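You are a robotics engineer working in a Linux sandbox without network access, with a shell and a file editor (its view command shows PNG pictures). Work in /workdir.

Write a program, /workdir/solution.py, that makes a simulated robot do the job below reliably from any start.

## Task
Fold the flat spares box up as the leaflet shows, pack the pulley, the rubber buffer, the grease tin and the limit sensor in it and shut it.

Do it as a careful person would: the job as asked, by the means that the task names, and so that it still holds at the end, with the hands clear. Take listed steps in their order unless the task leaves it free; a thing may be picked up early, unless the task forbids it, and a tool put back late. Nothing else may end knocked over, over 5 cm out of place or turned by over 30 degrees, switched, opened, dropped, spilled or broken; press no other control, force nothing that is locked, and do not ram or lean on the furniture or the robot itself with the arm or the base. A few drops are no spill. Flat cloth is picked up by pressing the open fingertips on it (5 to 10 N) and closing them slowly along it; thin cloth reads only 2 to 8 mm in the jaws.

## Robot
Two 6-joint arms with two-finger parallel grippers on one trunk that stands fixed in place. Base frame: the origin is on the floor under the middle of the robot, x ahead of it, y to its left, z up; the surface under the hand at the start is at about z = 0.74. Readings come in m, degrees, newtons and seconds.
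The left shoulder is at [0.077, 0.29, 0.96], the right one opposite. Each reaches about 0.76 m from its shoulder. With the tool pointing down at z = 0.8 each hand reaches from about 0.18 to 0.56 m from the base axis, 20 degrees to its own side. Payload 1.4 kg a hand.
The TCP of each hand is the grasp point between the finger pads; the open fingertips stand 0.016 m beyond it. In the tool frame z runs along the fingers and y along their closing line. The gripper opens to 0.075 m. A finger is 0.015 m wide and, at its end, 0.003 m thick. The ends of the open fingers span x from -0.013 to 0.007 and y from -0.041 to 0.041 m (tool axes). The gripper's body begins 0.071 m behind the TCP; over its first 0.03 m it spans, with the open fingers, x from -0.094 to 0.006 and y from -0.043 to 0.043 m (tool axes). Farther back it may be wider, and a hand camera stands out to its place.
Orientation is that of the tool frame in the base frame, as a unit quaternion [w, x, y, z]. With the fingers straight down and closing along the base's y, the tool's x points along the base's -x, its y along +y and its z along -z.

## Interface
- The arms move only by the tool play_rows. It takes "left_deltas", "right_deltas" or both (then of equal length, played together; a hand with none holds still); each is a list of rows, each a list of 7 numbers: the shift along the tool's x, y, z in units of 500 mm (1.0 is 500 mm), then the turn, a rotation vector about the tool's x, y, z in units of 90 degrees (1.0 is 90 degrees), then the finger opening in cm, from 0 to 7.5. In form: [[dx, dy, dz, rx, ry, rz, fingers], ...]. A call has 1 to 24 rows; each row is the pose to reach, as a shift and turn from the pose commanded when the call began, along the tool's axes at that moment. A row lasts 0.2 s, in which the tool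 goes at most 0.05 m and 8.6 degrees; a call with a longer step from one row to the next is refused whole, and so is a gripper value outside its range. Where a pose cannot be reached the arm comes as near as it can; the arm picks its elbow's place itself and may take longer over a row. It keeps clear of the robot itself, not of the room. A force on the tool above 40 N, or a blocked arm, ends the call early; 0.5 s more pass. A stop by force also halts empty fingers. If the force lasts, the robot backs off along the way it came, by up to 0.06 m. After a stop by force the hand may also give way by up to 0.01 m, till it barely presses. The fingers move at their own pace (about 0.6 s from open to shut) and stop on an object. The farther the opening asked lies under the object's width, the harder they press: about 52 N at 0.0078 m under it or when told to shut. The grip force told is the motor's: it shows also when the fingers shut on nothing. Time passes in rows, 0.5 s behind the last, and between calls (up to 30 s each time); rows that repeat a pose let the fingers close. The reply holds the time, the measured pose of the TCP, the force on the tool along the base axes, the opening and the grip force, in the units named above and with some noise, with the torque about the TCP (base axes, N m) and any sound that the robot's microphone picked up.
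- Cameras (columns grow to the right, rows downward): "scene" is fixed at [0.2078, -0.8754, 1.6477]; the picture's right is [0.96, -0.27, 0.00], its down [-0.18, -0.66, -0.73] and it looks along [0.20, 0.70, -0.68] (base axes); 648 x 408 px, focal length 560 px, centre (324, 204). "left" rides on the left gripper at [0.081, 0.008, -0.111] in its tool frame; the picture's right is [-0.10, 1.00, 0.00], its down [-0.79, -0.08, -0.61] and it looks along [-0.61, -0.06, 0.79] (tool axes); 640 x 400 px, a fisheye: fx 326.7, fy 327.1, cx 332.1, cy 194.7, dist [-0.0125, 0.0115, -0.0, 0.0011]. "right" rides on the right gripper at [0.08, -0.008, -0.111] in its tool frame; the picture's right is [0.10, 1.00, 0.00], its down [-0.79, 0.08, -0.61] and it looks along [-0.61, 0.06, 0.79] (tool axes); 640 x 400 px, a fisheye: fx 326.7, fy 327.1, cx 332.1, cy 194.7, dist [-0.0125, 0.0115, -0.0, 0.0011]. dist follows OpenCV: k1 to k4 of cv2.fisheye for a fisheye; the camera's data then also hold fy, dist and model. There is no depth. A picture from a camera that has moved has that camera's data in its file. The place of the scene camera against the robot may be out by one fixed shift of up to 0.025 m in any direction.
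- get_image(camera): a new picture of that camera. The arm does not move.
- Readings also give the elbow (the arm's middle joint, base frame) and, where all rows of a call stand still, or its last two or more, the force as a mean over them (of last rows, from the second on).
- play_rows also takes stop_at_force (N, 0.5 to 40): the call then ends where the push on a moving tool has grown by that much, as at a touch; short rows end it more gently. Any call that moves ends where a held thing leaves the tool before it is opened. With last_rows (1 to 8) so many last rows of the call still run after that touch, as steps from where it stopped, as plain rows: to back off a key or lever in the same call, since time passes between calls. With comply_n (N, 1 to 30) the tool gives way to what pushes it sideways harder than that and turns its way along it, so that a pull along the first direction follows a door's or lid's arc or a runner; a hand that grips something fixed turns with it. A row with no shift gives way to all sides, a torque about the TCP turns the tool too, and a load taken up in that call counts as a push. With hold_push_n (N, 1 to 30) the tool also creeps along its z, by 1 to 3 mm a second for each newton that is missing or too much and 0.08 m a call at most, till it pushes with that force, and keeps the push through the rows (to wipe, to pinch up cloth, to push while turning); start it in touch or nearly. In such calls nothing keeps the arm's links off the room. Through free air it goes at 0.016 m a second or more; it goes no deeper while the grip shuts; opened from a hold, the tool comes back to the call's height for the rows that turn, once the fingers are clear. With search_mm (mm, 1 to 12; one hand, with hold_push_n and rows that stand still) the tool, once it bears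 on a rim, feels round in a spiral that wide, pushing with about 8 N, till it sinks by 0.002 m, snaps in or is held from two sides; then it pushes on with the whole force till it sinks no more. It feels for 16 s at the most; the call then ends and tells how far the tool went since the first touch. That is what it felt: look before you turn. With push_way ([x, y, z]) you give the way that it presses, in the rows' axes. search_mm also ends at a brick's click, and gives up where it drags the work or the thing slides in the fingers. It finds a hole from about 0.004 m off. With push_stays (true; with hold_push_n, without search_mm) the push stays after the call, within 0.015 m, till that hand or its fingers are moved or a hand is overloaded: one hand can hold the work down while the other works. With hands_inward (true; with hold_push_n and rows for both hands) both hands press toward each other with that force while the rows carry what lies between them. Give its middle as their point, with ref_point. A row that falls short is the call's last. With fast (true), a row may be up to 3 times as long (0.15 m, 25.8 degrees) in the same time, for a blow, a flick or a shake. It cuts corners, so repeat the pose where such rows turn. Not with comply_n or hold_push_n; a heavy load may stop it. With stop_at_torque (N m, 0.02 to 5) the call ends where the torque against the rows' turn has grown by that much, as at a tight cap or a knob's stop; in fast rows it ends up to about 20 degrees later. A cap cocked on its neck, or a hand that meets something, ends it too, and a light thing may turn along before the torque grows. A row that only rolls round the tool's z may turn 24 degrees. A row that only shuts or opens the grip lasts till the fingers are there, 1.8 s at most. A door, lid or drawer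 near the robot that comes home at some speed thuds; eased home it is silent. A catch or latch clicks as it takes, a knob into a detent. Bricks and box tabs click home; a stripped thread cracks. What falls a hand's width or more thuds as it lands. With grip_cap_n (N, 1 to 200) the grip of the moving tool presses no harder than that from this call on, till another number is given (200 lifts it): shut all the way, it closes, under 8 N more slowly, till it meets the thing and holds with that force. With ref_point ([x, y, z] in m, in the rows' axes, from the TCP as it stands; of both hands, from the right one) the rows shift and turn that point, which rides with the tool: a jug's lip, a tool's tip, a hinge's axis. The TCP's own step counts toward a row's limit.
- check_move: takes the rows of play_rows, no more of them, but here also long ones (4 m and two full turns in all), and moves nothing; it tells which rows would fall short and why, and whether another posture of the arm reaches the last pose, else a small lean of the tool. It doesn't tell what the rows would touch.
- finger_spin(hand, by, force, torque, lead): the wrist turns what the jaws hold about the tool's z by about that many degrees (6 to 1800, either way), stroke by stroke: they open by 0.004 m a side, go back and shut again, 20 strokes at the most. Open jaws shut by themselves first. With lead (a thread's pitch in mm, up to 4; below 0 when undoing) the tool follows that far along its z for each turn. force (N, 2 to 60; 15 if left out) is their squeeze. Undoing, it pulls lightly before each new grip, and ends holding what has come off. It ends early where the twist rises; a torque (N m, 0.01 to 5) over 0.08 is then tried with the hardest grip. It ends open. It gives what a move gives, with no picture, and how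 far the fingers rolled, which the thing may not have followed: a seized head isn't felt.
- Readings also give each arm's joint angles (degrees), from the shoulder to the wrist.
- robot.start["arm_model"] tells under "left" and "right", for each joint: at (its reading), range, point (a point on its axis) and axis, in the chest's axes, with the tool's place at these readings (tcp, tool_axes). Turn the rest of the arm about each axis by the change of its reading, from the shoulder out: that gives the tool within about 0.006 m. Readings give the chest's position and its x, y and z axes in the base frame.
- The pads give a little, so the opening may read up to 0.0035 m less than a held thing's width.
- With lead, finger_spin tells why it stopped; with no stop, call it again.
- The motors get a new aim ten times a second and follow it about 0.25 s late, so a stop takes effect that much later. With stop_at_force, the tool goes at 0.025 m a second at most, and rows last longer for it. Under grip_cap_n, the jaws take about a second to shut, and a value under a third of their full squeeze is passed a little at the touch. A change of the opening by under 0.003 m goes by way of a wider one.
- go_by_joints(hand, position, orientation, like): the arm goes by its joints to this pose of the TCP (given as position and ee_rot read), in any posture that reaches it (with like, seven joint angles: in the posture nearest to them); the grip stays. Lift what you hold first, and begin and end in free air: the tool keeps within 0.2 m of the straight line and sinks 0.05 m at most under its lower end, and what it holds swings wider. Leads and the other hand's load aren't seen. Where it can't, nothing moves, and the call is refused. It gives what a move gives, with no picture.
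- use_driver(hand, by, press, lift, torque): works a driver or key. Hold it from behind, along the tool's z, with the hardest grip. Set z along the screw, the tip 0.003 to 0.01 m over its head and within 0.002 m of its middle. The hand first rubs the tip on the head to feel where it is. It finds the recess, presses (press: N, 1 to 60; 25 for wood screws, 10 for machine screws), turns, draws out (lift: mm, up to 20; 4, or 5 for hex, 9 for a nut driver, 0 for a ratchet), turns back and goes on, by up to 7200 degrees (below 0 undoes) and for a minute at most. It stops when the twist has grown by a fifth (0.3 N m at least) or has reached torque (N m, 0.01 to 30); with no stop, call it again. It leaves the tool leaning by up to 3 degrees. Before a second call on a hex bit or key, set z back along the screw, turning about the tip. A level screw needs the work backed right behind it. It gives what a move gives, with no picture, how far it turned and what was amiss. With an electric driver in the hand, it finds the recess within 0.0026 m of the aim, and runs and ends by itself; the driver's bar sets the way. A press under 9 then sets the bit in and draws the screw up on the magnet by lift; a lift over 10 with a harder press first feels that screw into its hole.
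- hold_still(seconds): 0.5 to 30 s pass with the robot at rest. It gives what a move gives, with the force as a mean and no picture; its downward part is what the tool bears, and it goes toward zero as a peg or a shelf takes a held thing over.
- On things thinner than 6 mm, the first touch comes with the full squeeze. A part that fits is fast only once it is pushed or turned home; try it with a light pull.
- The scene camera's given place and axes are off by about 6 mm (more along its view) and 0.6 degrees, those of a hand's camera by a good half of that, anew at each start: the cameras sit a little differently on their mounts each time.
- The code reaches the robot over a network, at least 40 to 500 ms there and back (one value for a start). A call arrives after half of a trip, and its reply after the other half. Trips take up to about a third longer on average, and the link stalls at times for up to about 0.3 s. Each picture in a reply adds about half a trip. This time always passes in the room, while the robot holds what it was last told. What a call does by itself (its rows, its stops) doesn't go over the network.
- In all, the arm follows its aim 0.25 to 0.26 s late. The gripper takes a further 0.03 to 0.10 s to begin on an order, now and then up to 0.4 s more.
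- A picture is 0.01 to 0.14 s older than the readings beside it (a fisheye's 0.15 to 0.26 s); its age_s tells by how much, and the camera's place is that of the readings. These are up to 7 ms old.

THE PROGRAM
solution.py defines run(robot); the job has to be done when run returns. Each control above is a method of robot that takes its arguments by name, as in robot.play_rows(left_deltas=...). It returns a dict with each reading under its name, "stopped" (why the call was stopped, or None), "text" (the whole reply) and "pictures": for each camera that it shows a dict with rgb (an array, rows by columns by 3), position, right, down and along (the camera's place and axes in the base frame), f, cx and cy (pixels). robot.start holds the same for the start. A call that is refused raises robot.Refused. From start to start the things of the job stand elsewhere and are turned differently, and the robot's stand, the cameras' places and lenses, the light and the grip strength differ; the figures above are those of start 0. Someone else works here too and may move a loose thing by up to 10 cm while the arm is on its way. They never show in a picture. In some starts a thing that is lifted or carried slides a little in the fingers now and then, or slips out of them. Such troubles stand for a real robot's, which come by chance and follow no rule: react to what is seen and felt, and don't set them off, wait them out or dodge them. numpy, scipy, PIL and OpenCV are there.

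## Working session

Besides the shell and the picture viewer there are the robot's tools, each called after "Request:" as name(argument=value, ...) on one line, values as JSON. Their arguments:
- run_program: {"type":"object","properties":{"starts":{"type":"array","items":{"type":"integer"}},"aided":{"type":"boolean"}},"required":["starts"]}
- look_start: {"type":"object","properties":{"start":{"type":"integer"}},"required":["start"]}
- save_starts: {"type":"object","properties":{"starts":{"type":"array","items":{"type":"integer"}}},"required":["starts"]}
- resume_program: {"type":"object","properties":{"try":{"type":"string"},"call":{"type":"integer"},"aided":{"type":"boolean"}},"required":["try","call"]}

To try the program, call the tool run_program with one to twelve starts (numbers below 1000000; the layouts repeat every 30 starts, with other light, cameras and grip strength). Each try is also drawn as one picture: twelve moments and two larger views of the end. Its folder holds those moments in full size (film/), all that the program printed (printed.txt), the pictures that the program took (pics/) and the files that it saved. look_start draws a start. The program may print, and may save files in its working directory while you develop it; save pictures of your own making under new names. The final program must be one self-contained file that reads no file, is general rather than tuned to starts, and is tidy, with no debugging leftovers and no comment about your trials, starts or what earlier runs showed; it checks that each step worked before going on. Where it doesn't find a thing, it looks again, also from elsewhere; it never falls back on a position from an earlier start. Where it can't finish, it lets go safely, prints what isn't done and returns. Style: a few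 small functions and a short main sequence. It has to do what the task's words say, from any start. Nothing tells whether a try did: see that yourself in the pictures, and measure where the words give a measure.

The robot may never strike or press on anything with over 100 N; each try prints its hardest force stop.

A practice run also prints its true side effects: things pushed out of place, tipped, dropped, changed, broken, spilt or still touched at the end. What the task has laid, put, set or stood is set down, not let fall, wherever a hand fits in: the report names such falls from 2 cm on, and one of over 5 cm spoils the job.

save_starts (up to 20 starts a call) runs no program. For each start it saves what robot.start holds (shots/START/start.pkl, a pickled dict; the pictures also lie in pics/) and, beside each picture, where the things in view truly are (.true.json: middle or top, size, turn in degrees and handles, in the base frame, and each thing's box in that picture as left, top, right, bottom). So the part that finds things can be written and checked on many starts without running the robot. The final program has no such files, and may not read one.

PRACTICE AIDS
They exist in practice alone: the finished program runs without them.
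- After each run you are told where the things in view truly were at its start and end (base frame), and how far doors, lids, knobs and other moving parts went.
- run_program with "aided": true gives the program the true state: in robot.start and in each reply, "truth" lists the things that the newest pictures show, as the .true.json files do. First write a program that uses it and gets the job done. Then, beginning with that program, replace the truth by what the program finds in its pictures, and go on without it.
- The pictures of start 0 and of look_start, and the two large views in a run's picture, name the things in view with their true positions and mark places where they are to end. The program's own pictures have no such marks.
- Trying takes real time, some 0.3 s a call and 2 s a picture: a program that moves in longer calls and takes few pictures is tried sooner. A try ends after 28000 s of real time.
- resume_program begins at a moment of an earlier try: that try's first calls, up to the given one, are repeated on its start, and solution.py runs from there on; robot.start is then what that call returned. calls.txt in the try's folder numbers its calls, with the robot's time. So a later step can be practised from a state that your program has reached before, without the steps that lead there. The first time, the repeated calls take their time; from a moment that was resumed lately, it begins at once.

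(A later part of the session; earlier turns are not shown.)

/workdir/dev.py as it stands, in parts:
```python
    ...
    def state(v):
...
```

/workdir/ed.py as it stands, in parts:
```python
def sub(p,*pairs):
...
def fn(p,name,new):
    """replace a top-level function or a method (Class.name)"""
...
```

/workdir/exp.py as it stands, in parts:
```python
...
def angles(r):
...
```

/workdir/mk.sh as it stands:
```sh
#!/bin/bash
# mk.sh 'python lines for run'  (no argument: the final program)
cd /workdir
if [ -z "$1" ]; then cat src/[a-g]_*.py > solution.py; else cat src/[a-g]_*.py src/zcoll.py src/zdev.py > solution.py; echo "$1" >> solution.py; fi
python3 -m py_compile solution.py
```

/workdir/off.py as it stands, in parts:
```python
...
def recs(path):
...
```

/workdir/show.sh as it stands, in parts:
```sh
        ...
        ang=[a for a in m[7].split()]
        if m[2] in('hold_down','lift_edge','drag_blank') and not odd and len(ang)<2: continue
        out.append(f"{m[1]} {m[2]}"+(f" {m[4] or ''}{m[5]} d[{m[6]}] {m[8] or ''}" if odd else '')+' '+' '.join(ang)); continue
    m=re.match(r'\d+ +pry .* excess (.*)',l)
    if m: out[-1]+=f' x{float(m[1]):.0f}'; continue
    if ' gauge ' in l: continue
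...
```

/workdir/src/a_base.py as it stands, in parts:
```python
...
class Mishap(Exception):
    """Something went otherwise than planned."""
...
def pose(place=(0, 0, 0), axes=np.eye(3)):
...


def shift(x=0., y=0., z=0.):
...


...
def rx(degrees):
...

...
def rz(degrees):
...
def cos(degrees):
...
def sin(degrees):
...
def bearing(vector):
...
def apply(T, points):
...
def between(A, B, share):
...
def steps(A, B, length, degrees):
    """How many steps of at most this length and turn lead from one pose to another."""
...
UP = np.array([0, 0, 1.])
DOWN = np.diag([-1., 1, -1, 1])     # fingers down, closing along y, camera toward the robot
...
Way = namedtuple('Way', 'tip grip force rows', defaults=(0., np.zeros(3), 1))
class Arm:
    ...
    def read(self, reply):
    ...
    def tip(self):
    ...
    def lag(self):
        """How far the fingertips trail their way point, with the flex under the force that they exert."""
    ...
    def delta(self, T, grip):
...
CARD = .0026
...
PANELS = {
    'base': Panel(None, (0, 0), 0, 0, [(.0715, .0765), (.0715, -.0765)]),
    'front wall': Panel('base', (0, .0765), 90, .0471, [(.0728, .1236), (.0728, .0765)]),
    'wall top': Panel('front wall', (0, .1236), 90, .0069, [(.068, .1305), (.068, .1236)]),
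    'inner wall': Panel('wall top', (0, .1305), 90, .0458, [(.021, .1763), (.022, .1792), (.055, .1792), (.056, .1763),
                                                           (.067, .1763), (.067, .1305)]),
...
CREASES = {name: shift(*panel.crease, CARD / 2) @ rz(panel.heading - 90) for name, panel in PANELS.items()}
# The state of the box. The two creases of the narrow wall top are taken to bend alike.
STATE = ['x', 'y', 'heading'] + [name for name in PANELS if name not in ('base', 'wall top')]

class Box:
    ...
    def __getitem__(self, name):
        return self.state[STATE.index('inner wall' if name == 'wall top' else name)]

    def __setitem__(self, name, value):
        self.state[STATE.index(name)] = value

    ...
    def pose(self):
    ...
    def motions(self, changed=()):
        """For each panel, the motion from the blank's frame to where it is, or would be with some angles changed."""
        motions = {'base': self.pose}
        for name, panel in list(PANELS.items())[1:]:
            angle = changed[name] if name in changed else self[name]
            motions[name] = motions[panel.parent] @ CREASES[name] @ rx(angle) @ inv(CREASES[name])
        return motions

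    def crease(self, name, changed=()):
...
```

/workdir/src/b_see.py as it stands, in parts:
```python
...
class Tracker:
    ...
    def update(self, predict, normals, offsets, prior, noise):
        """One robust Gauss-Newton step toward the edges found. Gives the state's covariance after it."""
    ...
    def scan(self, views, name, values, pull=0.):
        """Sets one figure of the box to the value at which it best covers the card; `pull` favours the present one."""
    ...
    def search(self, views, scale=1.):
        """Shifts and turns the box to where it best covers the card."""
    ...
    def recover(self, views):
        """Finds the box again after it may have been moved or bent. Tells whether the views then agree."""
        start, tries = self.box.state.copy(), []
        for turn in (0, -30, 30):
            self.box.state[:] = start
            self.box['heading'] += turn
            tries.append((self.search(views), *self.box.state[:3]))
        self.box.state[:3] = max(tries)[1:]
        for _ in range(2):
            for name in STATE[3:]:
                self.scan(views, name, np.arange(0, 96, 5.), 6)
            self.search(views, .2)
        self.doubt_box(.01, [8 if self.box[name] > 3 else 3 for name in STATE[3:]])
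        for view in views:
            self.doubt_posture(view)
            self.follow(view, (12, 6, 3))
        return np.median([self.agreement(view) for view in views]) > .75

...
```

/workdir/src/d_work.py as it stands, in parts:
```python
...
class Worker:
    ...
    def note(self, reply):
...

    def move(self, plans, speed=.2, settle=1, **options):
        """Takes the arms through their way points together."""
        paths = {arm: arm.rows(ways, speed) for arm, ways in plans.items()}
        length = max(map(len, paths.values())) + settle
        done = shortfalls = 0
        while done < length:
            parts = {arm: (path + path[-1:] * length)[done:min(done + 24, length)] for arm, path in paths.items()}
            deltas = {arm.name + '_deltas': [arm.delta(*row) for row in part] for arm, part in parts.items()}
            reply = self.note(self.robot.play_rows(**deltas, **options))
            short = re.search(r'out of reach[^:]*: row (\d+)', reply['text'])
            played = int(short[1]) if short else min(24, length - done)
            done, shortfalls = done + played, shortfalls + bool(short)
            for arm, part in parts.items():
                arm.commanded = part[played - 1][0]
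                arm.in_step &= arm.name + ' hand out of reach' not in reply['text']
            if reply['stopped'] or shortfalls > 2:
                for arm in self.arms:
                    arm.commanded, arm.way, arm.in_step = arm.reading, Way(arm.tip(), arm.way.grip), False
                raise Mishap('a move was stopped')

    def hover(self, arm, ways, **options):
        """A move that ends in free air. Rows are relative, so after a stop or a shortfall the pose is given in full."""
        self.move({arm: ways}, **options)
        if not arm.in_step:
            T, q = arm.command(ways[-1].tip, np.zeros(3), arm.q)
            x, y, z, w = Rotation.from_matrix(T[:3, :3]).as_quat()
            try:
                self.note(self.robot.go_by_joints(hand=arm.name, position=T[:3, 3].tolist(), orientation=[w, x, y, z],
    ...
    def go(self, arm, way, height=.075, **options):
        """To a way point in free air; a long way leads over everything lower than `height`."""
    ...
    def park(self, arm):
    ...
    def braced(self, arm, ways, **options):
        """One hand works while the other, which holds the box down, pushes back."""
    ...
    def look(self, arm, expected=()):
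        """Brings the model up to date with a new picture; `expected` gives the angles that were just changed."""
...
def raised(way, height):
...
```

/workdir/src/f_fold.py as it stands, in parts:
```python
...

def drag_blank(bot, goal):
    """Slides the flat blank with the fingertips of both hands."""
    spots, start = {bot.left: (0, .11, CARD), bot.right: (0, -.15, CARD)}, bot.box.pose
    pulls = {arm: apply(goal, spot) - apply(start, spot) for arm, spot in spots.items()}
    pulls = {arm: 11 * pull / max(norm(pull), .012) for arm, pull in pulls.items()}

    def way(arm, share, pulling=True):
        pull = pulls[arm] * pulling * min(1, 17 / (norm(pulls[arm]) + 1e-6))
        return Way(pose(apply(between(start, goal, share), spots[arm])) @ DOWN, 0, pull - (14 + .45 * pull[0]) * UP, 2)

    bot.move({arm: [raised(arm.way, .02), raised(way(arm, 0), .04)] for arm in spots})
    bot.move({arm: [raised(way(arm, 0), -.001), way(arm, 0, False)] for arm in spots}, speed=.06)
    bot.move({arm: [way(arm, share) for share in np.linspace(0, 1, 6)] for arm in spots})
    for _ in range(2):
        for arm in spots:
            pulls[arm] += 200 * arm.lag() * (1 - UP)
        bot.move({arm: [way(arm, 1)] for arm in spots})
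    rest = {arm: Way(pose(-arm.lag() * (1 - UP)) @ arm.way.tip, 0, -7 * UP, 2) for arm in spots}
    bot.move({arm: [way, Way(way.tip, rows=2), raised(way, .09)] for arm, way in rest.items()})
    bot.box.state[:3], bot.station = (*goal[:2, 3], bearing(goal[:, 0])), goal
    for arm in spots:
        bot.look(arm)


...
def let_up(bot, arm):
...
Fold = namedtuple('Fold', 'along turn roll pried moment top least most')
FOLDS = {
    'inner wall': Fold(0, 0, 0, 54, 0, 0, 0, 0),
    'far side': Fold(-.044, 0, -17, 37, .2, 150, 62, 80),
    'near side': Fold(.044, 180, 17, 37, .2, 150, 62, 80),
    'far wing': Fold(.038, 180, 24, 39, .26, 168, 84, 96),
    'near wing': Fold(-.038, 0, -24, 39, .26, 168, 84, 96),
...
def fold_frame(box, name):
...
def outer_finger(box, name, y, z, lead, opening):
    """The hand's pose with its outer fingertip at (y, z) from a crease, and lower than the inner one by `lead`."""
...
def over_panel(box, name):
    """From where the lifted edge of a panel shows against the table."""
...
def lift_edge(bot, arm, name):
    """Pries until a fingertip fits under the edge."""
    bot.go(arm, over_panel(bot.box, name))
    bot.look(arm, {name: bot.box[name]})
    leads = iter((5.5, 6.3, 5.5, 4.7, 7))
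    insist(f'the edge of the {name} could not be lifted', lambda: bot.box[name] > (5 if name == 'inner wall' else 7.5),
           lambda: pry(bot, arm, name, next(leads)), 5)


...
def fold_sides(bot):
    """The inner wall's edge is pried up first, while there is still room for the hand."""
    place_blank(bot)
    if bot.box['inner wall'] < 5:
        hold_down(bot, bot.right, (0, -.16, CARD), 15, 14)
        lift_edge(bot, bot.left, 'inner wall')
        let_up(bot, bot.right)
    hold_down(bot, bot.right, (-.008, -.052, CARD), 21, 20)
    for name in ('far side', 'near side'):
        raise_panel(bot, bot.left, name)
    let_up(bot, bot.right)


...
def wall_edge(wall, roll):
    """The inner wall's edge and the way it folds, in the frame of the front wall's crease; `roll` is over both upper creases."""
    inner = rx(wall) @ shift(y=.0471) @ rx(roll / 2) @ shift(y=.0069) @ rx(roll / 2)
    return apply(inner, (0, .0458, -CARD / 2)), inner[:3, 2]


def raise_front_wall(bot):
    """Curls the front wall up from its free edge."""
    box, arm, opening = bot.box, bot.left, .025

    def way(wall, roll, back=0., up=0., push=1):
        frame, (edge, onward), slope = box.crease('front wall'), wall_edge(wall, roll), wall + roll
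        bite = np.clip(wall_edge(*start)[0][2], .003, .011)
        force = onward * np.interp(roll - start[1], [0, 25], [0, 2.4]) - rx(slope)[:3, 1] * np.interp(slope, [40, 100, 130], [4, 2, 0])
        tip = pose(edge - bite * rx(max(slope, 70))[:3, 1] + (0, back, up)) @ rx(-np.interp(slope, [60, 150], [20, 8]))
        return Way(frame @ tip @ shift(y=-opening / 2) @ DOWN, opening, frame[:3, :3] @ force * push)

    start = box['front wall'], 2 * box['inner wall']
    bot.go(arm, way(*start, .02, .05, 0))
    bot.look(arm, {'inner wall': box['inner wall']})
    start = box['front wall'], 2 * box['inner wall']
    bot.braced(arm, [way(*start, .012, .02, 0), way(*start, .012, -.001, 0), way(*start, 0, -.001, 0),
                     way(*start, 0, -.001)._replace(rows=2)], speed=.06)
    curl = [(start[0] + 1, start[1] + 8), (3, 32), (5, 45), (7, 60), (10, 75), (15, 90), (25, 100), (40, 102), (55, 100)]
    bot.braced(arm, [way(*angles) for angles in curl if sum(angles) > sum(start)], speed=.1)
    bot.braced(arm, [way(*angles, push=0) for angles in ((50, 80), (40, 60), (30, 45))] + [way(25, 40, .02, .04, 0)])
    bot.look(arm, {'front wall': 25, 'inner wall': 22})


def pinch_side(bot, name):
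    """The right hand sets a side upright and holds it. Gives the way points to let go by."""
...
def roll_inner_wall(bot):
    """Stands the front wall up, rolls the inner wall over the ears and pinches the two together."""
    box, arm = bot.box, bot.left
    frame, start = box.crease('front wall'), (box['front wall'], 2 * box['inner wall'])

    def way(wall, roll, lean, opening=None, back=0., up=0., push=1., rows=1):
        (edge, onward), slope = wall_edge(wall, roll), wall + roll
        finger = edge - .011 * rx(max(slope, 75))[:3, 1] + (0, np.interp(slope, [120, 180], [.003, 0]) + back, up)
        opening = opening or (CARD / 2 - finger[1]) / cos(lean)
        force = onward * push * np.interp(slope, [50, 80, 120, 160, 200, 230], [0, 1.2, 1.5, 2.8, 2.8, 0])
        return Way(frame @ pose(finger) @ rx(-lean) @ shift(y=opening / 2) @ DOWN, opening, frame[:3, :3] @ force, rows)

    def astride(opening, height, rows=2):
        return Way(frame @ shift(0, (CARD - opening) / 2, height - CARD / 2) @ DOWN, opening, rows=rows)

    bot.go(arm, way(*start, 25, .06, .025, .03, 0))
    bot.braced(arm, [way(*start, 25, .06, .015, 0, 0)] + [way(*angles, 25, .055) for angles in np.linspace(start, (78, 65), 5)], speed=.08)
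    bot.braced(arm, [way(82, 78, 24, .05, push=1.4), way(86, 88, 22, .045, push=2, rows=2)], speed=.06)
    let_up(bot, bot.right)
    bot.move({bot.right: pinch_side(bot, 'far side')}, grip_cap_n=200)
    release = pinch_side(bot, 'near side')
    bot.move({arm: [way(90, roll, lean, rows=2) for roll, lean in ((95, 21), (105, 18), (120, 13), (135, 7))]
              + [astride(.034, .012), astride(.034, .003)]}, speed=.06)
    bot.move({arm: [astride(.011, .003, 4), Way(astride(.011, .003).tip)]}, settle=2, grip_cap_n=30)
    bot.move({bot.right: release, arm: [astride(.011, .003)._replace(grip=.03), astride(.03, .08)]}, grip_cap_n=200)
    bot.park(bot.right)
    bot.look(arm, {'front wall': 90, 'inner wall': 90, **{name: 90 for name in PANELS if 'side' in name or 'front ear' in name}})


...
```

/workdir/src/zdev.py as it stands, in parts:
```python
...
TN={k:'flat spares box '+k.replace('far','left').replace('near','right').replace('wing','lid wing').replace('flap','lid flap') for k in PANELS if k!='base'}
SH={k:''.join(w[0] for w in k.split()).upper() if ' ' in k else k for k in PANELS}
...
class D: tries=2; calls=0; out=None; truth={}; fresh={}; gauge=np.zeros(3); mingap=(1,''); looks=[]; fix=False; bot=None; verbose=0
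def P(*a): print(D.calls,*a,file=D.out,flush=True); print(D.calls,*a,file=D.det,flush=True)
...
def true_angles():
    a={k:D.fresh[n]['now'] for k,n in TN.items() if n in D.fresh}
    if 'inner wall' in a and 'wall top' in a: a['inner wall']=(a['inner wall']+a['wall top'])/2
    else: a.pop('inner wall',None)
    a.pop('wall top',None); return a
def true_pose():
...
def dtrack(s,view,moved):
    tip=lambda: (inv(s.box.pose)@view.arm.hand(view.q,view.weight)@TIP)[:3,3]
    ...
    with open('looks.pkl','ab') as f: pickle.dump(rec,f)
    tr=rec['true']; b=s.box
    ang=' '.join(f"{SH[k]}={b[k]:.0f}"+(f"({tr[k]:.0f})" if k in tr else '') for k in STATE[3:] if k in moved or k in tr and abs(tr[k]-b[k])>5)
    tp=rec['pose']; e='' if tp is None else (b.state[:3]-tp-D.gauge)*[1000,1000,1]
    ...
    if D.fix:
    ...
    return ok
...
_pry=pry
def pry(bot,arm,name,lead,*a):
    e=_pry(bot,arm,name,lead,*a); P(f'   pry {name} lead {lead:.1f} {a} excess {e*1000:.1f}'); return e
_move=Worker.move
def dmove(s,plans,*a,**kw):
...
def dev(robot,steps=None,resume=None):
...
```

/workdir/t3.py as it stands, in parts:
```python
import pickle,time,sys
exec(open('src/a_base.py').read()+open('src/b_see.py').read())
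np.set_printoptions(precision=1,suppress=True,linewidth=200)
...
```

View /workdir/v/a.png

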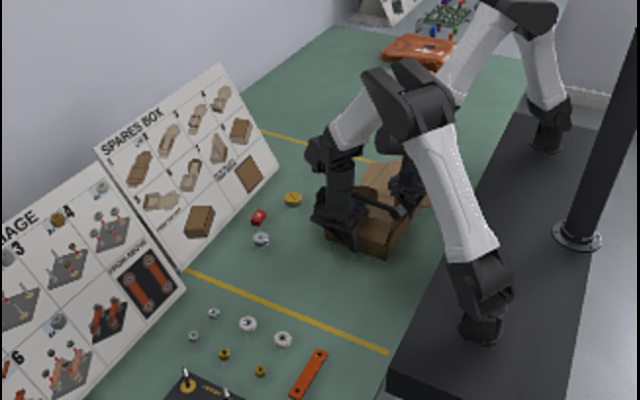

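```bash
cd /workdir && cat >> src/zdev.py <<'E'
def tr(bot,tag,arm=None,keys=('front wall','wall top','inner wall','far side','near side','far front ear','near front ear')):
    arm=arm or bot.left; rep=D.reply; seen={}
    for cam in ('scene',arm.name):
        bot.robot.get_image(camera=cam); seen.update(D.fresh)
        if all(TN[k] in seen for k in keys): break
    Bi=inv(bot.box.pose); D.reply=rep; D.fresh=seen; tp=true_pose()
    P('TR',tag,(Bi@arm.tip())[:3,3]*1000,f'w{arm.width*1000:.1f} g{rep[arm.name+"_grip_force"]:.0f}','F',Bi[:3,:3]@np.array(rep.get(arm.name+'_mean force',rep[arm.name+'_force'])),' '.join(f"{SH[k]}={seen[TN[k]]['now']:.0f}" for k in keys if TN[k] in seen),'' if tp is None else (tp+D.gauge-bot.box.state[:3])*[1000,1000,1])
def here(): return int(os.getcwd().split('start')[-1].split('/')[0].split('_')[0])
E
python3 - <<'E'
from ed import *
fn('f_fold.py','drag_blank','''
def drag_blank(bot, goal):
    """Slides the flat blank with the fingertips of both hands, which go farther than the card since the arms give."""
    spots, start = {bot.left: (0, .11, CARD), bot.right: (0, -.15, CARD)}, bot.box.pose

    def way(arm, share, press=0, rows=1):
        pull = apply(goal, spots[arm]) - apply(start, spots[arm])
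        beyond = pull * [.25 if pull[0] > 0 else .1, .06, 0] + .016 * pull / max(norm(pull), .012)
        return Way(pose(apply(between(start, goal, share), spots[arm]) + share * beyond) @ DOWN, 0, -press * UP, rows)

    count = max(3, *(steps(way(arm, 0).tip, way(arm, 1).tip, .017, 8) for arm in spots))
    bot.move({arm: [raised(arm.way, .02), raised(way(arm, 0), .04)] for arm in spots})
    bot.move({arm: [raised(way(arm, 0), -.001), way(arm, 0, 8, 2)] for arm in spots}, speed=.06, settle=0)
    bot.move({arm: [way(arm, (k + 1) / count, 8) for k in range(count)] for arm in spots}, hold_push_n=5)
    bot.move({arm: [way(arm, 1, -2, 8), raised(way(arm, 1), .09)] for arm in spots})
    bot.box.state[:3], bot.station = (*goal[:2, 3], bearing(goal[:, 0])), goal
    for arm in spots:
        arm.in_step = False
        bot.hover(arm, [arm.way])
        bot.look(arm)
''')
fn('f_fold.py','pry','''
def pry(bot, arm, name):
    """Sets one fingertip against a flat panel's edge and the other on the card beyond its crease, pinches lightly and
    tips the edge up."""
    box, fold, length = bot.box, FOLDS[name], PANELS[name].length
    frame, opening, corner = fold_frame(box, name), min(.075, length + .028), .005 * abs(sin(fold.roll))

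    def way(gap, height, inward=0, down=0, rows=1):
        return Way(outer_finger(box, name, length + gap, corner - CARD / 2 + height, 5.5, opening), opening,
                   frame[:3, :3] @ (0, -inward, -down), rows)

    bot.hover(arm, [way(.009, .015)], grip_cap_n=11)
    height = .001
    for _ in range(4):
        bot.braced(arm, [way(.009, height + .003), way(.008, height), way(-.001, height, rows=2), way(0, height, 3, 0, 2)], speed=.06)
        gap = -arm.lag() @ frame[:3, 1]
        if abs(gap) < .004:
            break
        height += .0008 * np.sign(gap)      # the finger stuck on the table, or went over the edge
        bot.braced(arm, [way(gap, height + .004)], settle=0)
    bot.braced(arm, [way(0, 0, 3, 2), way(0, 0, 3, 17, 2)], speed=.06)
    for down in (17, 13, 9):
        bot.move({arm: [way(0, 0, 2, down)._replace(grip=0)]}, settle=2)
        if arm.width < length + .009:
            break
    width = arm.width
    if width > length - .008:
        pivot = frame @ shift(0, length - width - .001, CARD / 2)
        start = outer_finger(box, name, length, corner - CARD / 2, np.degrees(CARD / width), width)
        top = bearing((length * cos(fold.pried) + width - length, length * sin(fold.pried)))
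        bot.braced(arm, [Way(pivot @ rx(angle) @ inv(pivot) @ start, 0, -14 * UP) for angle in np.linspace(0, top, 6)[1:]])
    free = Way(arm.way.tip, min(.075, arm.width + .014), rows=2)
    bot.hover(arm, [free._replace(force=.7 * arm.way.force, rows=1), free, raised(free, .025), over_panel(box, name)],
              grip_cap_n=200)
    bot.look(arm, {name: 8})
    return f'{(width - length)*1000:.1f} h{height*1000:.1f} gap{gap*1000:.0f} N{down}'
''')
sub('f_fold.py','''    leads = iter((5.5, 6.3, 5.5, 4.7, 7))
''','','''lambda: pry(bot, arm, name, next(leads)), 5)''','''lambda: pry(bot, arm, name), 5)''')
sub('zdev.py','''def pry(bot,arm,name,lead,*a):
    e=_pry(bot,arm,name,lead,*a); P(f'   pry {name} lead {lead:.1f} {a} excess {e*1000:.1f}'); return e''','''def pry(bot,arm,name):
    P(f'   pry {name} excess {_pry(bot,arm,name)}')''')
E
sed -i "s/out\[-1\]+=f' x{float(m\[1\]):.0f}'/out[-1]+=' x'+m[1]/" show.sh
cat > /tmp/x.py <<'E'
def roll_inner_wall(bot):
    box, arm = bot.box, bot.left
    frame, start = box.crease('front wall'), (box['front wall'], 2 * box['inner wall'])
    def way(wall, roll, lean, opening=None, back=0., up=0., push=1., rows=1):
        (edge, onward), slope = wall_edge(wall, roll), wall + roll
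        finger = edge - .011 * rx(max(slope, 75))[:3, 1] + (0, np.interp(slope, [120, 180], [.003, 0]) + back, up)
        opening = opening or (CARD / 2 - finger[1]) / cos(lean)
        force = onward * push * np.interp(slope, [50, 80, 120, 160, 200, 230], [0, 1.2, 1.5, 2.8, 2.8, 0])
        return Way(frame @ pose(finger) @ rx(-lean) @ shift(y=opening / 2) @ DOWN, opening, frame[:3, :3] @ force, rows)
    def astride(opening, height, rows=2, down=0):
        return Way(frame @ shift(0, (CARD - opening) / 2, height - CARD / 2) @ DOWN, opening, -down*UP, rows=rows)
    bot.go(arm, way(*start, 25, .06, .025, .03, 0))
    bot.braced(arm, [way(*start, 25, .06, .015, 0, 0)] + [way(*angles, 25, .055) for angles in np.linspace(start, (78, 65), 5)], speed=.08); tr(bot,'up')
    bot.braced(arm, [way(82, 78, 24, .05, push=1.4), way(86, 88, 22, .045, push=2, rows=2)], speed=.06); tr(bot,'over')
    let_up(bot, bot.right)
    bot.move({bot.right: pinch_side(bot, 'far side')}, grip_cap_n=200); tr(bot,'far')
    release = pinch_side(bot, 'near side'); tr(bot,'near')
    bot.move({arm: [way(90, roll, lean, rows=2) for roll, lean in ((95, 21), (105, 18), (120, 13))]}, speed=.06); tr(bot,'120')
    bot.move({arm: [way(90, 135,7, rows=2)]}, speed=.06); tr(bot,'135')
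    w={6:.024,26:.024,17:.028}[here()]
    bot.move({arm: [astride(w,.019,down=3)]}, speed=.06); tr(bot,'a19')
    bot.move({arm: [astride(w,.011,down=5)]}, speed=.06); tr(bot,'a11')
    bot.move({arm: [astride(w,.004,down=6)]}, speed=.06); tr(bot,'a4')
    bot.move({arm: [astride(w,.004)]}, speed=.06); tr(bot,'rest')
    for k in range(3):
        bot.move({arm: [astride(.011, .004, 3), Way(astride(.011, .004).tip)]}, settle=2, grip_cap_n=30 if k<2 else 200); tr(bot,'pinch')
        if arm.width<.012: break
        bot.move({arm: [astride(arm.width+.005,.004)]}); tr(bot,'ease')
    bot.move({bot.right: release, arm: [astride(.011, .003)._replace(grip=.03), astride(.03, .08)]}, grip_cap_n=200); tr(bot,'off')
    bot.park(bot.right)
    top = Way(bot.box.pose @ shift(0, .07, .051) @ rz(-90) @ DOWN)
    bot.go(bot.left, raised(top, .025))
    for force in (6,14,22):
        bot.move({bot.left: [Way(top.tip, 0, -force * UP, 3)]}, speed=.06); tr(bot,f'seat{force}')
    bot.hover(bot.left, [top._replace(rows=2), raised(top, .05)]); tr(bot,'end')
def run(robot): D.fix=True; D.tries=1; dev(robot,steps=[raise_front_wall,roll_inner_wall],resume=(59,'fold_ears'))
E
./mk.sh "$(cat /tmp/x.py)"
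```

```text
(no output)
```

Request:
resume_program(try="059_start26", call=147, aided=true)

```text
start 26: the program ran to its end; ended at 360 s after 30 calls; force stops 0; side effects: none; picture: runs/061_start26/film.png
truly, at the start (base frame, m): flat spares box middle [0.351, 0.028, 0.741], turned 170.0 degrees; pulley middle [0.55, 0.185, 0.749], turned 179.0 degrees; flat spares box inside top [0.351, 0.027, 0.743], turned 170.0 degrees; rubber buffer middle [0.567, -0.119, 0.749], turned -114.0 degrees; grease tin middle [0.558, 0.03, 0.749], turned -34.0 degrees; limit sensor middle [0.595, 0.126, 0.748], turned 98.0 degrees; flat spares box back wall middle [0.333, -0.07, 0.741], turned to -0.0 degrees (shut 90.0, open 0.0); flat spares box lid middle [0.316, -0.164, 0.741], turned to 0.0 degrees (shut 90.0, open 0.0); flat spares box right lid wing middle [0.232, -0.152, 0.741], turned to 0.0 degrees (shut 90.0, open 0.0); flat spares box right back ear middle [0.24, -0.053, 0.741], turned to 0.0 degrees (shut 90.0, open 0.0); flat spares box left lid wing middle [0.399, -0.182, 0.741], turned to 0.0 degrees (shut 90.0, open 0.0); flat spares box left back ear middle [0.427, -0.086, 0.741], turned to 0.0 degrees (shut 90.0, open 0.0); flat spares box inner wall middle [0.378, 0.18, 0.741], turned to 0.0 degrees (shut 90.0, open 0.0); flat spares box wall top middle [0.373, 0.154, 0.741], turned to -0.0 degrees (shut 90.0, open 0.0); flat spares box right front ear middle [0.276, 0.146, 0.741], turned to -0.0 degrees (shut 90.0, open 0.0); flat spares box lid flap middle [0.3, -0.253, 0.741], turned to 0.0 degrees (shut 90.0, open 0.0)
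truly, at the end (base frame, m): flat spares box middle [0.364, 0.01, 0.742], turned 178.0 degrees; pulley middle [0.55, 0.185, 0.749], turned 179.0 degrees; flat spares box inside top [0.364, 0.008, 0.743], turned 178.0 degrees; rubber buffer middle [0.567, -0.119, 0.749], turned -114.0 degrees; grease tin middle [0.558, 0.03, 0.749], turned -34.0 degrees; limit sensor middle [0.595, 0.126, 0.748], turned 98.0 degrees; flat spares box lid flap middle [0.355, -0.275, 0.742], turned to 0.1 degrees (shut 90.0, open 0.0); flat spares box lid middle [0.358, -0.185, 0.741], turned to 0.0 degrees (shut 90.0, open 0.0); flat spares box right lid wing middle [0.273, -0.185, 0.742], turned to 0.1 degrees (shut 90.0, open 0.0); flat spares box inner wall middle [0.367, 0.109, 0.803], turned to 65.8 degrees (shut 90.0, open 0.0); flat spares box wall top middle [0.367, 0.119, 0.781], turned to 4.3 degrees (shut 90.0, open 0.0); flat spares box left lid wing middle [0.443, -0.191, 0.742], turned to 0.2 degrees (shut 90.0, open 0.0); flat spares box right front ear middle [0.319, 0.09, 0.769], turned to 79.9 degrees (shut 90.0, open 0.0); flat spares box front wall middle [0.367, 0.102, 0.76], turned to 50.2 degrees (shut 90.0, open 0.0); flat spares box right back ear middle [0.311, -0.07, 0.769], turned to 70.5 degrees (shut 90.0, open 0.0); white guide roller middle [0.375, 0.39, 0.746], turned -90.0 degrees
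truly, parts that move: flat spares box back wall turns from 90 (shut) to 0 (open) degrees: -0 at the start, -0.1 to 0.4 on the way, -0 at the end; flat spares box lid turns from 90 (shut) to 0 (open) degrees: 0 at the start, -0.4 to 0.1 on the way, 0 at the end; flat spares box right lid wing turns from 90 (shut) to 0 (open) degrees: 0 at the start, 0 to 0.2 on the way, 0.1 at the end; flat spares box right back ear turns from 90 (shut) to 0 (open) degrees: 0 at the start, -19.2 to 136.3 on the way, 70.5 at the end; flat spares box left lid wing turns from 90 (shut) to 0 (open) degrees: 0 at the start, 0 to 0.2 on the way, 0.2 at the end; flat spares box left back ear turns from 90 (shut) to 0 (open) degrees: 0 at the start, -16 to 144.4 on the way, 74.5 at the end; flat spares box inner wall turns from 90 (shut) to 0 (open) degrees: 0 at the start, -0.1 to 119.8 on the way, 65.8 at the end; flat spares box wall top turns from 90 (shut) to 0 (open) degrees: -0 at the start, -0.5 to 15.3 on the way, 4.3 at the end
```

```bash
cd /workdir && cut -c1-200 runs/061*/out.txt; tail -3 runs/061*/printed.txt
```

```text
149 raise_front_wall l 0.98 d[0 -0 1] inner=6(8)  
153 raise_front_wall l 0.97 d[-4 -1 -0] front=23(26) inner=24(23)  
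153 == SAVE raise_front_wall [359 30 -2] cpu 1
156 TR up [-2 84 63] w54.5 g0 F [-6 2 3] front=71 top=10 inner=67 FS=73 NS=72 FFE=83 NFE=83 [-2 -1 0]
158 TR over [-1 58 50] w45.2 g3 F [-4 2 7] front=89 top=11 inner=75 FS=75 NS=75 FFE=107 NFE=109 [-2 -1 0]
164 TR far [-0 59 49] w44.9 g1 F [-3 0 5] front=89 top=11 inner=78 FS=84 NS=76 FFE=89 NFE=109 [-1 -2 1]
168 TR near [1 62 47] w44.7 g0 F [-0 -0 4] front=86 top=12 inner=83 FS=83 NS=85 FFE=89 NFE=89 [1 -1 1]
170 TR 120 [0 59 31] w38.9 g1 F [0 0 3] front=89 top=14 inner=108 FS=83 NS=92 FFE=90 NFE=90 [0 -2 0]
171   ! roll_inner_wall stopped in row 3 (left hand): the held thing left the tool; the commanded pose is now the measured one
171 MISHAP a move was stopped
171 UNFINISHED a move was stopped
175   ! resync left
177   ! resync right
```

```bash
cd /workdir && grep -h "inner\|top=" runs/02[3-6]_start26/out.txt | sed 's/FS=.*BE=[-0-9]* //; s/B\[.*//' | cut -c1-170 | head -50; sed -n '/^def raise_wall/,/^def pinch/p' seq.py | cut -c1-240; grep -n "inner wall" runs/02[2-6]_start26/solution.py 2>/dev/null | tail -5 | cut -c1-250
```

```text
102 pry inner wall lead 4.4 w-L=-14.7 y=-1.6 tilt=2.2 Fz=8 then w-L=-14.7  inner=2 
109 pry inner wall lead 2.4 w-L=8.5 y=2.8 tilt=1.9 Fz=13 then w-L=-7.8  top=20 inner=13 
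116 pry inner wall lead 4.2 w-L=-5.4 y=0.2 tilt=2.7 Fz=11 then w-L=-8.6  top=17 inner=16 
122 pry inner wall lead 3.7 w-L=-1.1 y=0.3 tilt=2.4 Fz=13 then w-L=-6.0  top=20 inner=16 
128 pry inner wall lead 4.0 w-L=-4.0 y=-0.3 tilt=2.5 Fz=11 then w-L=-7.5  top=18 inner=17 
134 pry inner wall lead 3.7 w-L=-3.1 y=-0.5 tilt=2.5 Fz=11 then w-L=-7.2  top=18 inner=18 
138 in [-0.3 178.3 2.1] w0.0 F[-0.2 -0.1 2.5] top=4 inner=3 
139 up [-3.4 73.7 70.6] w50.2 F[-5.1 2.0 1.7] top=6 inner=4 
141 over [-2.2 61.8 44.4] w43.2 F[-5.7 2.3 2.2] top=6 inner=4 
143 down [1.3 65.8 19.0] w21.2 F[-6.2 3.0 2.3] top=6 inner=4 
145 pinch [1.8 71.8 14.8] w0.0 F[-2.7 1.5 1.7] top=6 inner=4 
148 off  top=6 inner=4 
152 end  FFE=45 NFE=68 top=6 inner=4 
27 pry inner wall lead 4.4 w-L=-1.7 y=-1.8 tilt=3.0 Fz=11 then w-L=-4.6  top=8 inner=36 
34 hold [-9.2 -56.3 -2.5] w0.0 F[-2.9 -1.9 21.8] inner=12 
38 pry far side lead 4.4 w-L=-2.0 y=-2.3 tilt=3.3 Fz=17 then w-L=-2.8  FS=30 inner=12 
43 90 [52.4 40.2 42.3] w55.7 F[10.9 -2.2 -0.9] FS=77 inner=12 
44 top [17.2 38.9 22.8] w55.4 F[4.1 0.4 8.4] inner=12 
46 off  FS=72 inner=12 
50 pry near side lead 4.4 w-L=-3.1 y=-0.1 tilt=2.8 Fz=17 then w-L=-21.4  FS=72 inner=12 
56 pry near side lead 4.3 w-L=-2.5 y=-0.2 tilt=2.8 Fz=19 then w-L=-17.9  FS=72 NS=5 inner=12 
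62 pry near side lead 4.3 w-L=-2.5 y=-0.1 tilt=2.8 Fz=17 then w-L=-4.6  FS=72 NS=34 inner=12 
67 90 [-47.9 41.5 44.6] w55.1 F[-8.7 2.7 2.9] FS=72 NS=84 inner=12 
68 top [-17.5 44.0 22.6] w54.8 F[-6.0 2.7 13.4] inner=12 
70 off  FS=72 NS=72 inner=12 
75 hold [-1.6 60.4 -1.2] w0.0 F[3.5 -1.2 14.4] FS=72 NS=72 inner=12 
77 ear top [50.9 -52.6 31.2] w0.0 F[-6.0 -5.7 2.4] inner=12 
79 off  inner=12 
81 ear top [-52.6 -52.0 30.7] w0.0 F[-2.7 -4.0 2.3] inner=12 
83 off  inner=12 
89 hold [-0.4 -35.6 -2.4] w0.0 F[-1.4 -1.7 20.5] inner=12 
91 ear top [58.9 50.0 39.5] w0.0 F[-7.5 4.1 1.3] inner=12 
93 off  inner=12 
95 ear top [-59.2 52.6 40.1] w0.0 F[-3.8 3.5 2.3] inner=12 
97 off  inner=12 
99 in [-1.0 159.8 6.7] w25.2 F[-4.3 2.8 3.1] inner=12 
100 up [-3.2 39.1 89.4] w25.2 F[-6.4 5.3 0.9] front=91 top=9 inner=26 
102 off  front=44 inner=15 
104 up [-4.2 77.8 68.4] w50.5 F[-5.4 3.9 2.3] front=96 top=6 inner=21 
106 over [-4.3 57.8 51.1] w42.3 F[-4.4 4.7 8.5] front=102 top=22 inner=36 
108 down [-5.2 49.4 50.2] w20.9 F[4.1 -0.4 14.1] front=104 top=39 inner=28 
110 pinch [-6.4 52.4 28.3] w6.1 F[1.6 -2.1 -2.5] front=65 top=115 inner=27 
113 off  front=46 top=62 inner=18 
119 end  FFE=85 NFE=85 front=46 top=62 inner=18 
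76 hold [-1.6 60.6 -1.2] w0.0 F[-4.0 2.2 14.1] FS=72 NS=72 inner=12 
78 ear top [41.1 -55.7 26.6] w0.0 F[-6.5 -5.4 2.4] inner=12 
80 off  inner=12 
82 ear top [-43.9 -53.5 25.4] w0.0 F[-4.4 -4.9 2.3] inner=12 
84 off  inner=12 
90 hold [-0.6 -36.0 -2.4] w0.0 F[-0.8 -0.9 20.8] inner=12 
def raise_wall(b,arm,w=.025):
    H=b.box.crease('front wall'); d0=b.box.angles['wall top']+b.box.angles['inner wall']; f0=b.box.angles['front wall']
    bite=np.clip(wall_edge(f0,d0)[0][2],.003,.011)
    def way(f,d,back=0,dz=0,push=1):
        E,n=wall_edge(f,d); s=max(f+d,70)
        F=n*np.interp(d-d0,[0,25],[0,2.4])-np.array([0,cos(f+d),sin(f+d)])*np.interp(f+d,[40,100,130],[4,2,0])
        return Way(H@pose(E-bite*np.array([0,cos(s),sin(s)])+[0,back,dz])@rx(-np.interp(f+d,[60,150],[20,8]))@shift(y=-w/2)@DOWN,w,H[:3,:3]@F*push)
    go(b,arm,way(f0,d0,.012,.04,0))
    both(b,arm,[way(f0,d0,.012,-.001,0),way(f0,d0,0,-.001,0),way(f0,d0,0,-.001)._replace(rows=2)],speed=.06,settle=1); b.say('in',arm)
    both(b,arm,[way(f,d) for f,d in ((f0+1,d0+8),(3,32),(5,45),(7,60),(10,75),(15,90))],speed=.1,settle=1); b.say('curl',arm)
    both(b,arm,[way(f,d) for f,d in ((25,100),(40,102),(55,100))],speed=.1,settle=1); b.say('up',arm)
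    both(b,arm,[way(f,d,push=0) for f,d in ((50,80),(40,60),(30,45))]+[way(25,40,.01,.03,0)]); b.look(); b.say('off')
def pinch_side(b,arm,name,y=-.05):
runs/023_start26/solution.py:22:    lift_edge(b,b.left,'inner wall',0,0)
runs/024_start26/solution.py:9:    lift_edge(b,b.left,'inner wall',0,0,top=44)
```

```bash
cd /workdir && python3 - <<'E'
from off import *
for d in ('059_start26','059_start17','059_start6'):
    last=None; out=[]
    for r in recs(f'runs/{d}/views.pkl'):
        t=r['truth']; g=lambda n: round(t['flat spares box '+n]['now']) if 'flat spares box '+n in t else None
        v=(g('front wall'),g('wall top'),g('inner wall'))
        if None not in v and v!=last: out.append(f"{r['call']} {r['tag']} {v}"); last=v
    print(d,'; '.join(out))
E
```

```text
059_start26 2 look_around (0, 0, 0); 31 pry (0, 0, 17); 153 raise_front_wall (26, 4, 42); 169 roll_inner_wall (59, 8, 64); 175 look_around (51, 7, 60)
059_start17 5 look_around (0, 0, 0); 19 drag_blank (0, 1, 0); 31 pry (0, 2, 13); 129 raise_front_wall (26, 11, 35); 145 roll_inner_wall (55, 13, 64); 151 look_around (52, 11, 56); 174 roll_inner_wall (89, 22, 126)
059_start6 5 look_around (0, 0, 0); 27 drag_blank (0, 1, 0); 47 pry (0, 0, 15); 126 raise_front_wall (27, 6, 39); 142 roll_inner_wall (89, 27, 119); 148 look_around (52, 18, 69); 171 roll_inner_wall (18, 20, 61)
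```

```bash
cd /workdir && python3 - <<'E'
from ed import *
sub('a_base.py',"90, .0069, [(.068","90, .0527, [(.068",
'''# The state of the box. The two creases of the narrow wall top are taken to bend alike.
STATE = ['x', 'y', 'heading'] + [name for name in PANELS if name not in ('base', 'wall top')]''',
'''# The state of the box. The wall top's angle is over both of its creases: the first takes 90 degrees, the second the rest.
STATE = ['x', 'y', 'heading'] + [name for name in PANELS if name not in ('base', 'inner wall')]''',
"STATE.index('inner wall' if name == 'wall top' else name)","STATE.index(name)",
'''        motions = {'base': self.pose}
        for name, panel in list(PANELS.items())[1:]:
            angle = changed[name] if name in changed else self[name]
            motions[name] = motions[panel.parent] @ CREASES[name] @ rx(angle) @ inv(CREASES[name])''',
'''        motions, angles = {'base': self.pose}, {**dict(zip(STATE, self.state)), **dict(changed)}
        angles['wall top'], angles['inner wall'] = min(angles['wall top'], 90), max(angles['wall top'] - 90, 0)
        for name, panel in list(PANELS.items())[1:]:
            motions[name] = motions[panel.parent] @ CREASES[name] @ rx(angles[name]) @ inv(CREASES[name])''')
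sub('b_see.py',"self.scan(views, name, np.arange(0, 96, 5.), 6)","self.scan(views, name, np.arange(0, 186 if name == 'wall top' else 96, 5.), 6)")
fn('d_work.py','Worker.move','''
    def move(self, plans, speed=.2, settle=1, **options):
        """Takes the arms through their way points together."""
        paths = {arm: arm.rows(ways, speed) for arm, ways in plans.items()}
        rows = [{arm: path[min(k, len(path) - 1)] for arm, path in paths.items()}
                for k in range(max(map(len, paths.values())) + settle)]
        upsets = 0
        while rows:
            batch = [row for row in rows[:24] if len(row) == len(rows[0])]
            deltas = {arm.name + '_deltas': [arm.delta(*row[arm]) for row in batch] for arm in batch[0]}
            reply = self.note(self.robot.play_rows(**deltas, **options))
            cut = re.search(r'(?:stopped in|out of reach[^:]*:) row (\\d+)', reply['text'])
            played, upsets = int(cut[1]) if cut else len(batch), upsets + bool(cut or reply['stopped'])
            rows, last = rows[played:], batch[played - 1]
            for arm in last:
                arm.commanded = last[arm][0]
                arm.in_step &= arm.name + ' hand out of reach' not in reply['text']
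            if upsets > 3 or reply['stopped'] and 'left the tool' not in reply['text']:
                for arm in self.arms:
                    arm.commanded, arm.way, arm.in_step = arm.reading, Way(arm.tip(), arm.way.grip), False
                raise Mishap('a move was stopped')
            if reply['stopped']:        # card that springs off a finger stops both arms too: take up their aims again
                aims = {arm: last.get(arm, (arm.commanded, arm.way.grip)) for arm in self.arms}
                rows = [{arm: (between(arm.reading, T, s), grip) for arm, (T, grip) in aims.items()} for s in (.5, 1)] + rows
                for arm in self.arms:
                    arm.commanded, arm.in_step = arm.reading, False
''')
s=open('src/f_fold.py').read()
s=s.replace("    'inner wall': Fold(0, 0, 0, 54, 0, 0, 0, 0),","    'wall top': Fold(0, 0, 0, 50, 0, 0, 0, 0),")
s=s.replace("(5 if name == 'inner wall' else 7.5)","7.5").replace("if bot.box['inner wall'] < 5:","if bot.box['wall top'] < 7.5:").replace("lift_edge(bot, bot.left, 'inner wall')","lift_edge(bot, bot.left, 'wall top')")
s=s.replace("2 * box['inner wall']","box['wall top']").replace("{'inner wall': box['inner wall']}","{'wall top': box['wall top']}").replace("'inner wall': 22}","'wall top': 45}").replace("'inner wall': 90,","'wall top': 180,")
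s=s.replace("rx(roll / 2) @ shift(y=.0069) @ rx(roll / 2)","rx(min(roll, 90)) @ shift(y=.0069) @ rx(max(roll - 90, 0))")
open('src/f_fold.py','w').write(s)
sub('zdev.py','''a['inner wall']=(a['inner wall']+a['wall top'])/2
    else: a.pop('inner wall',None)
    a.pop('wall top',None); return a''','''D.split=f"{a['wall top']:.0f}+{a['inner wall']:.0f}"; a['wall top']+=a['inner wall']
    else: a.pop('wall top',None); D.split=''
    a.pop('inner wall',None); return a''','''(f"({tr[k]:.0f})" if k in tr else '')''','''((f"({D.split})" if k=='wall top' else f"({tr[k]:.0f})") if k in tr else '')''')
E
grep -n "inner wall'" src/[b-g]*.py | cut -c1-150
sed -i "s/2 \* box\['inner wall'\]/box['wall top']/; s/w={6:.024,26:.024,17:.028}\[here()\]/w=.024 if here()%2==0 else .028/; s/^def run.*/def run(robot): D.fix=True; D.tries=1; dev(robot,steps=[survey,fold_sides,fold_ears,raise_front_wall,roll_inner_wall])/" /tmp/x.py; ./mk.sh "$(cat /tmp/x.py)"
```

```text
src/f_fold.py:190:    """The inner wall's edge is pried up first, while there is still room for the hand."""
src/f_fold.py:235:    """The inner wall's edge and the way it folds, in the frame of the front wall's crease; `roll` is over both upper creases."""
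```

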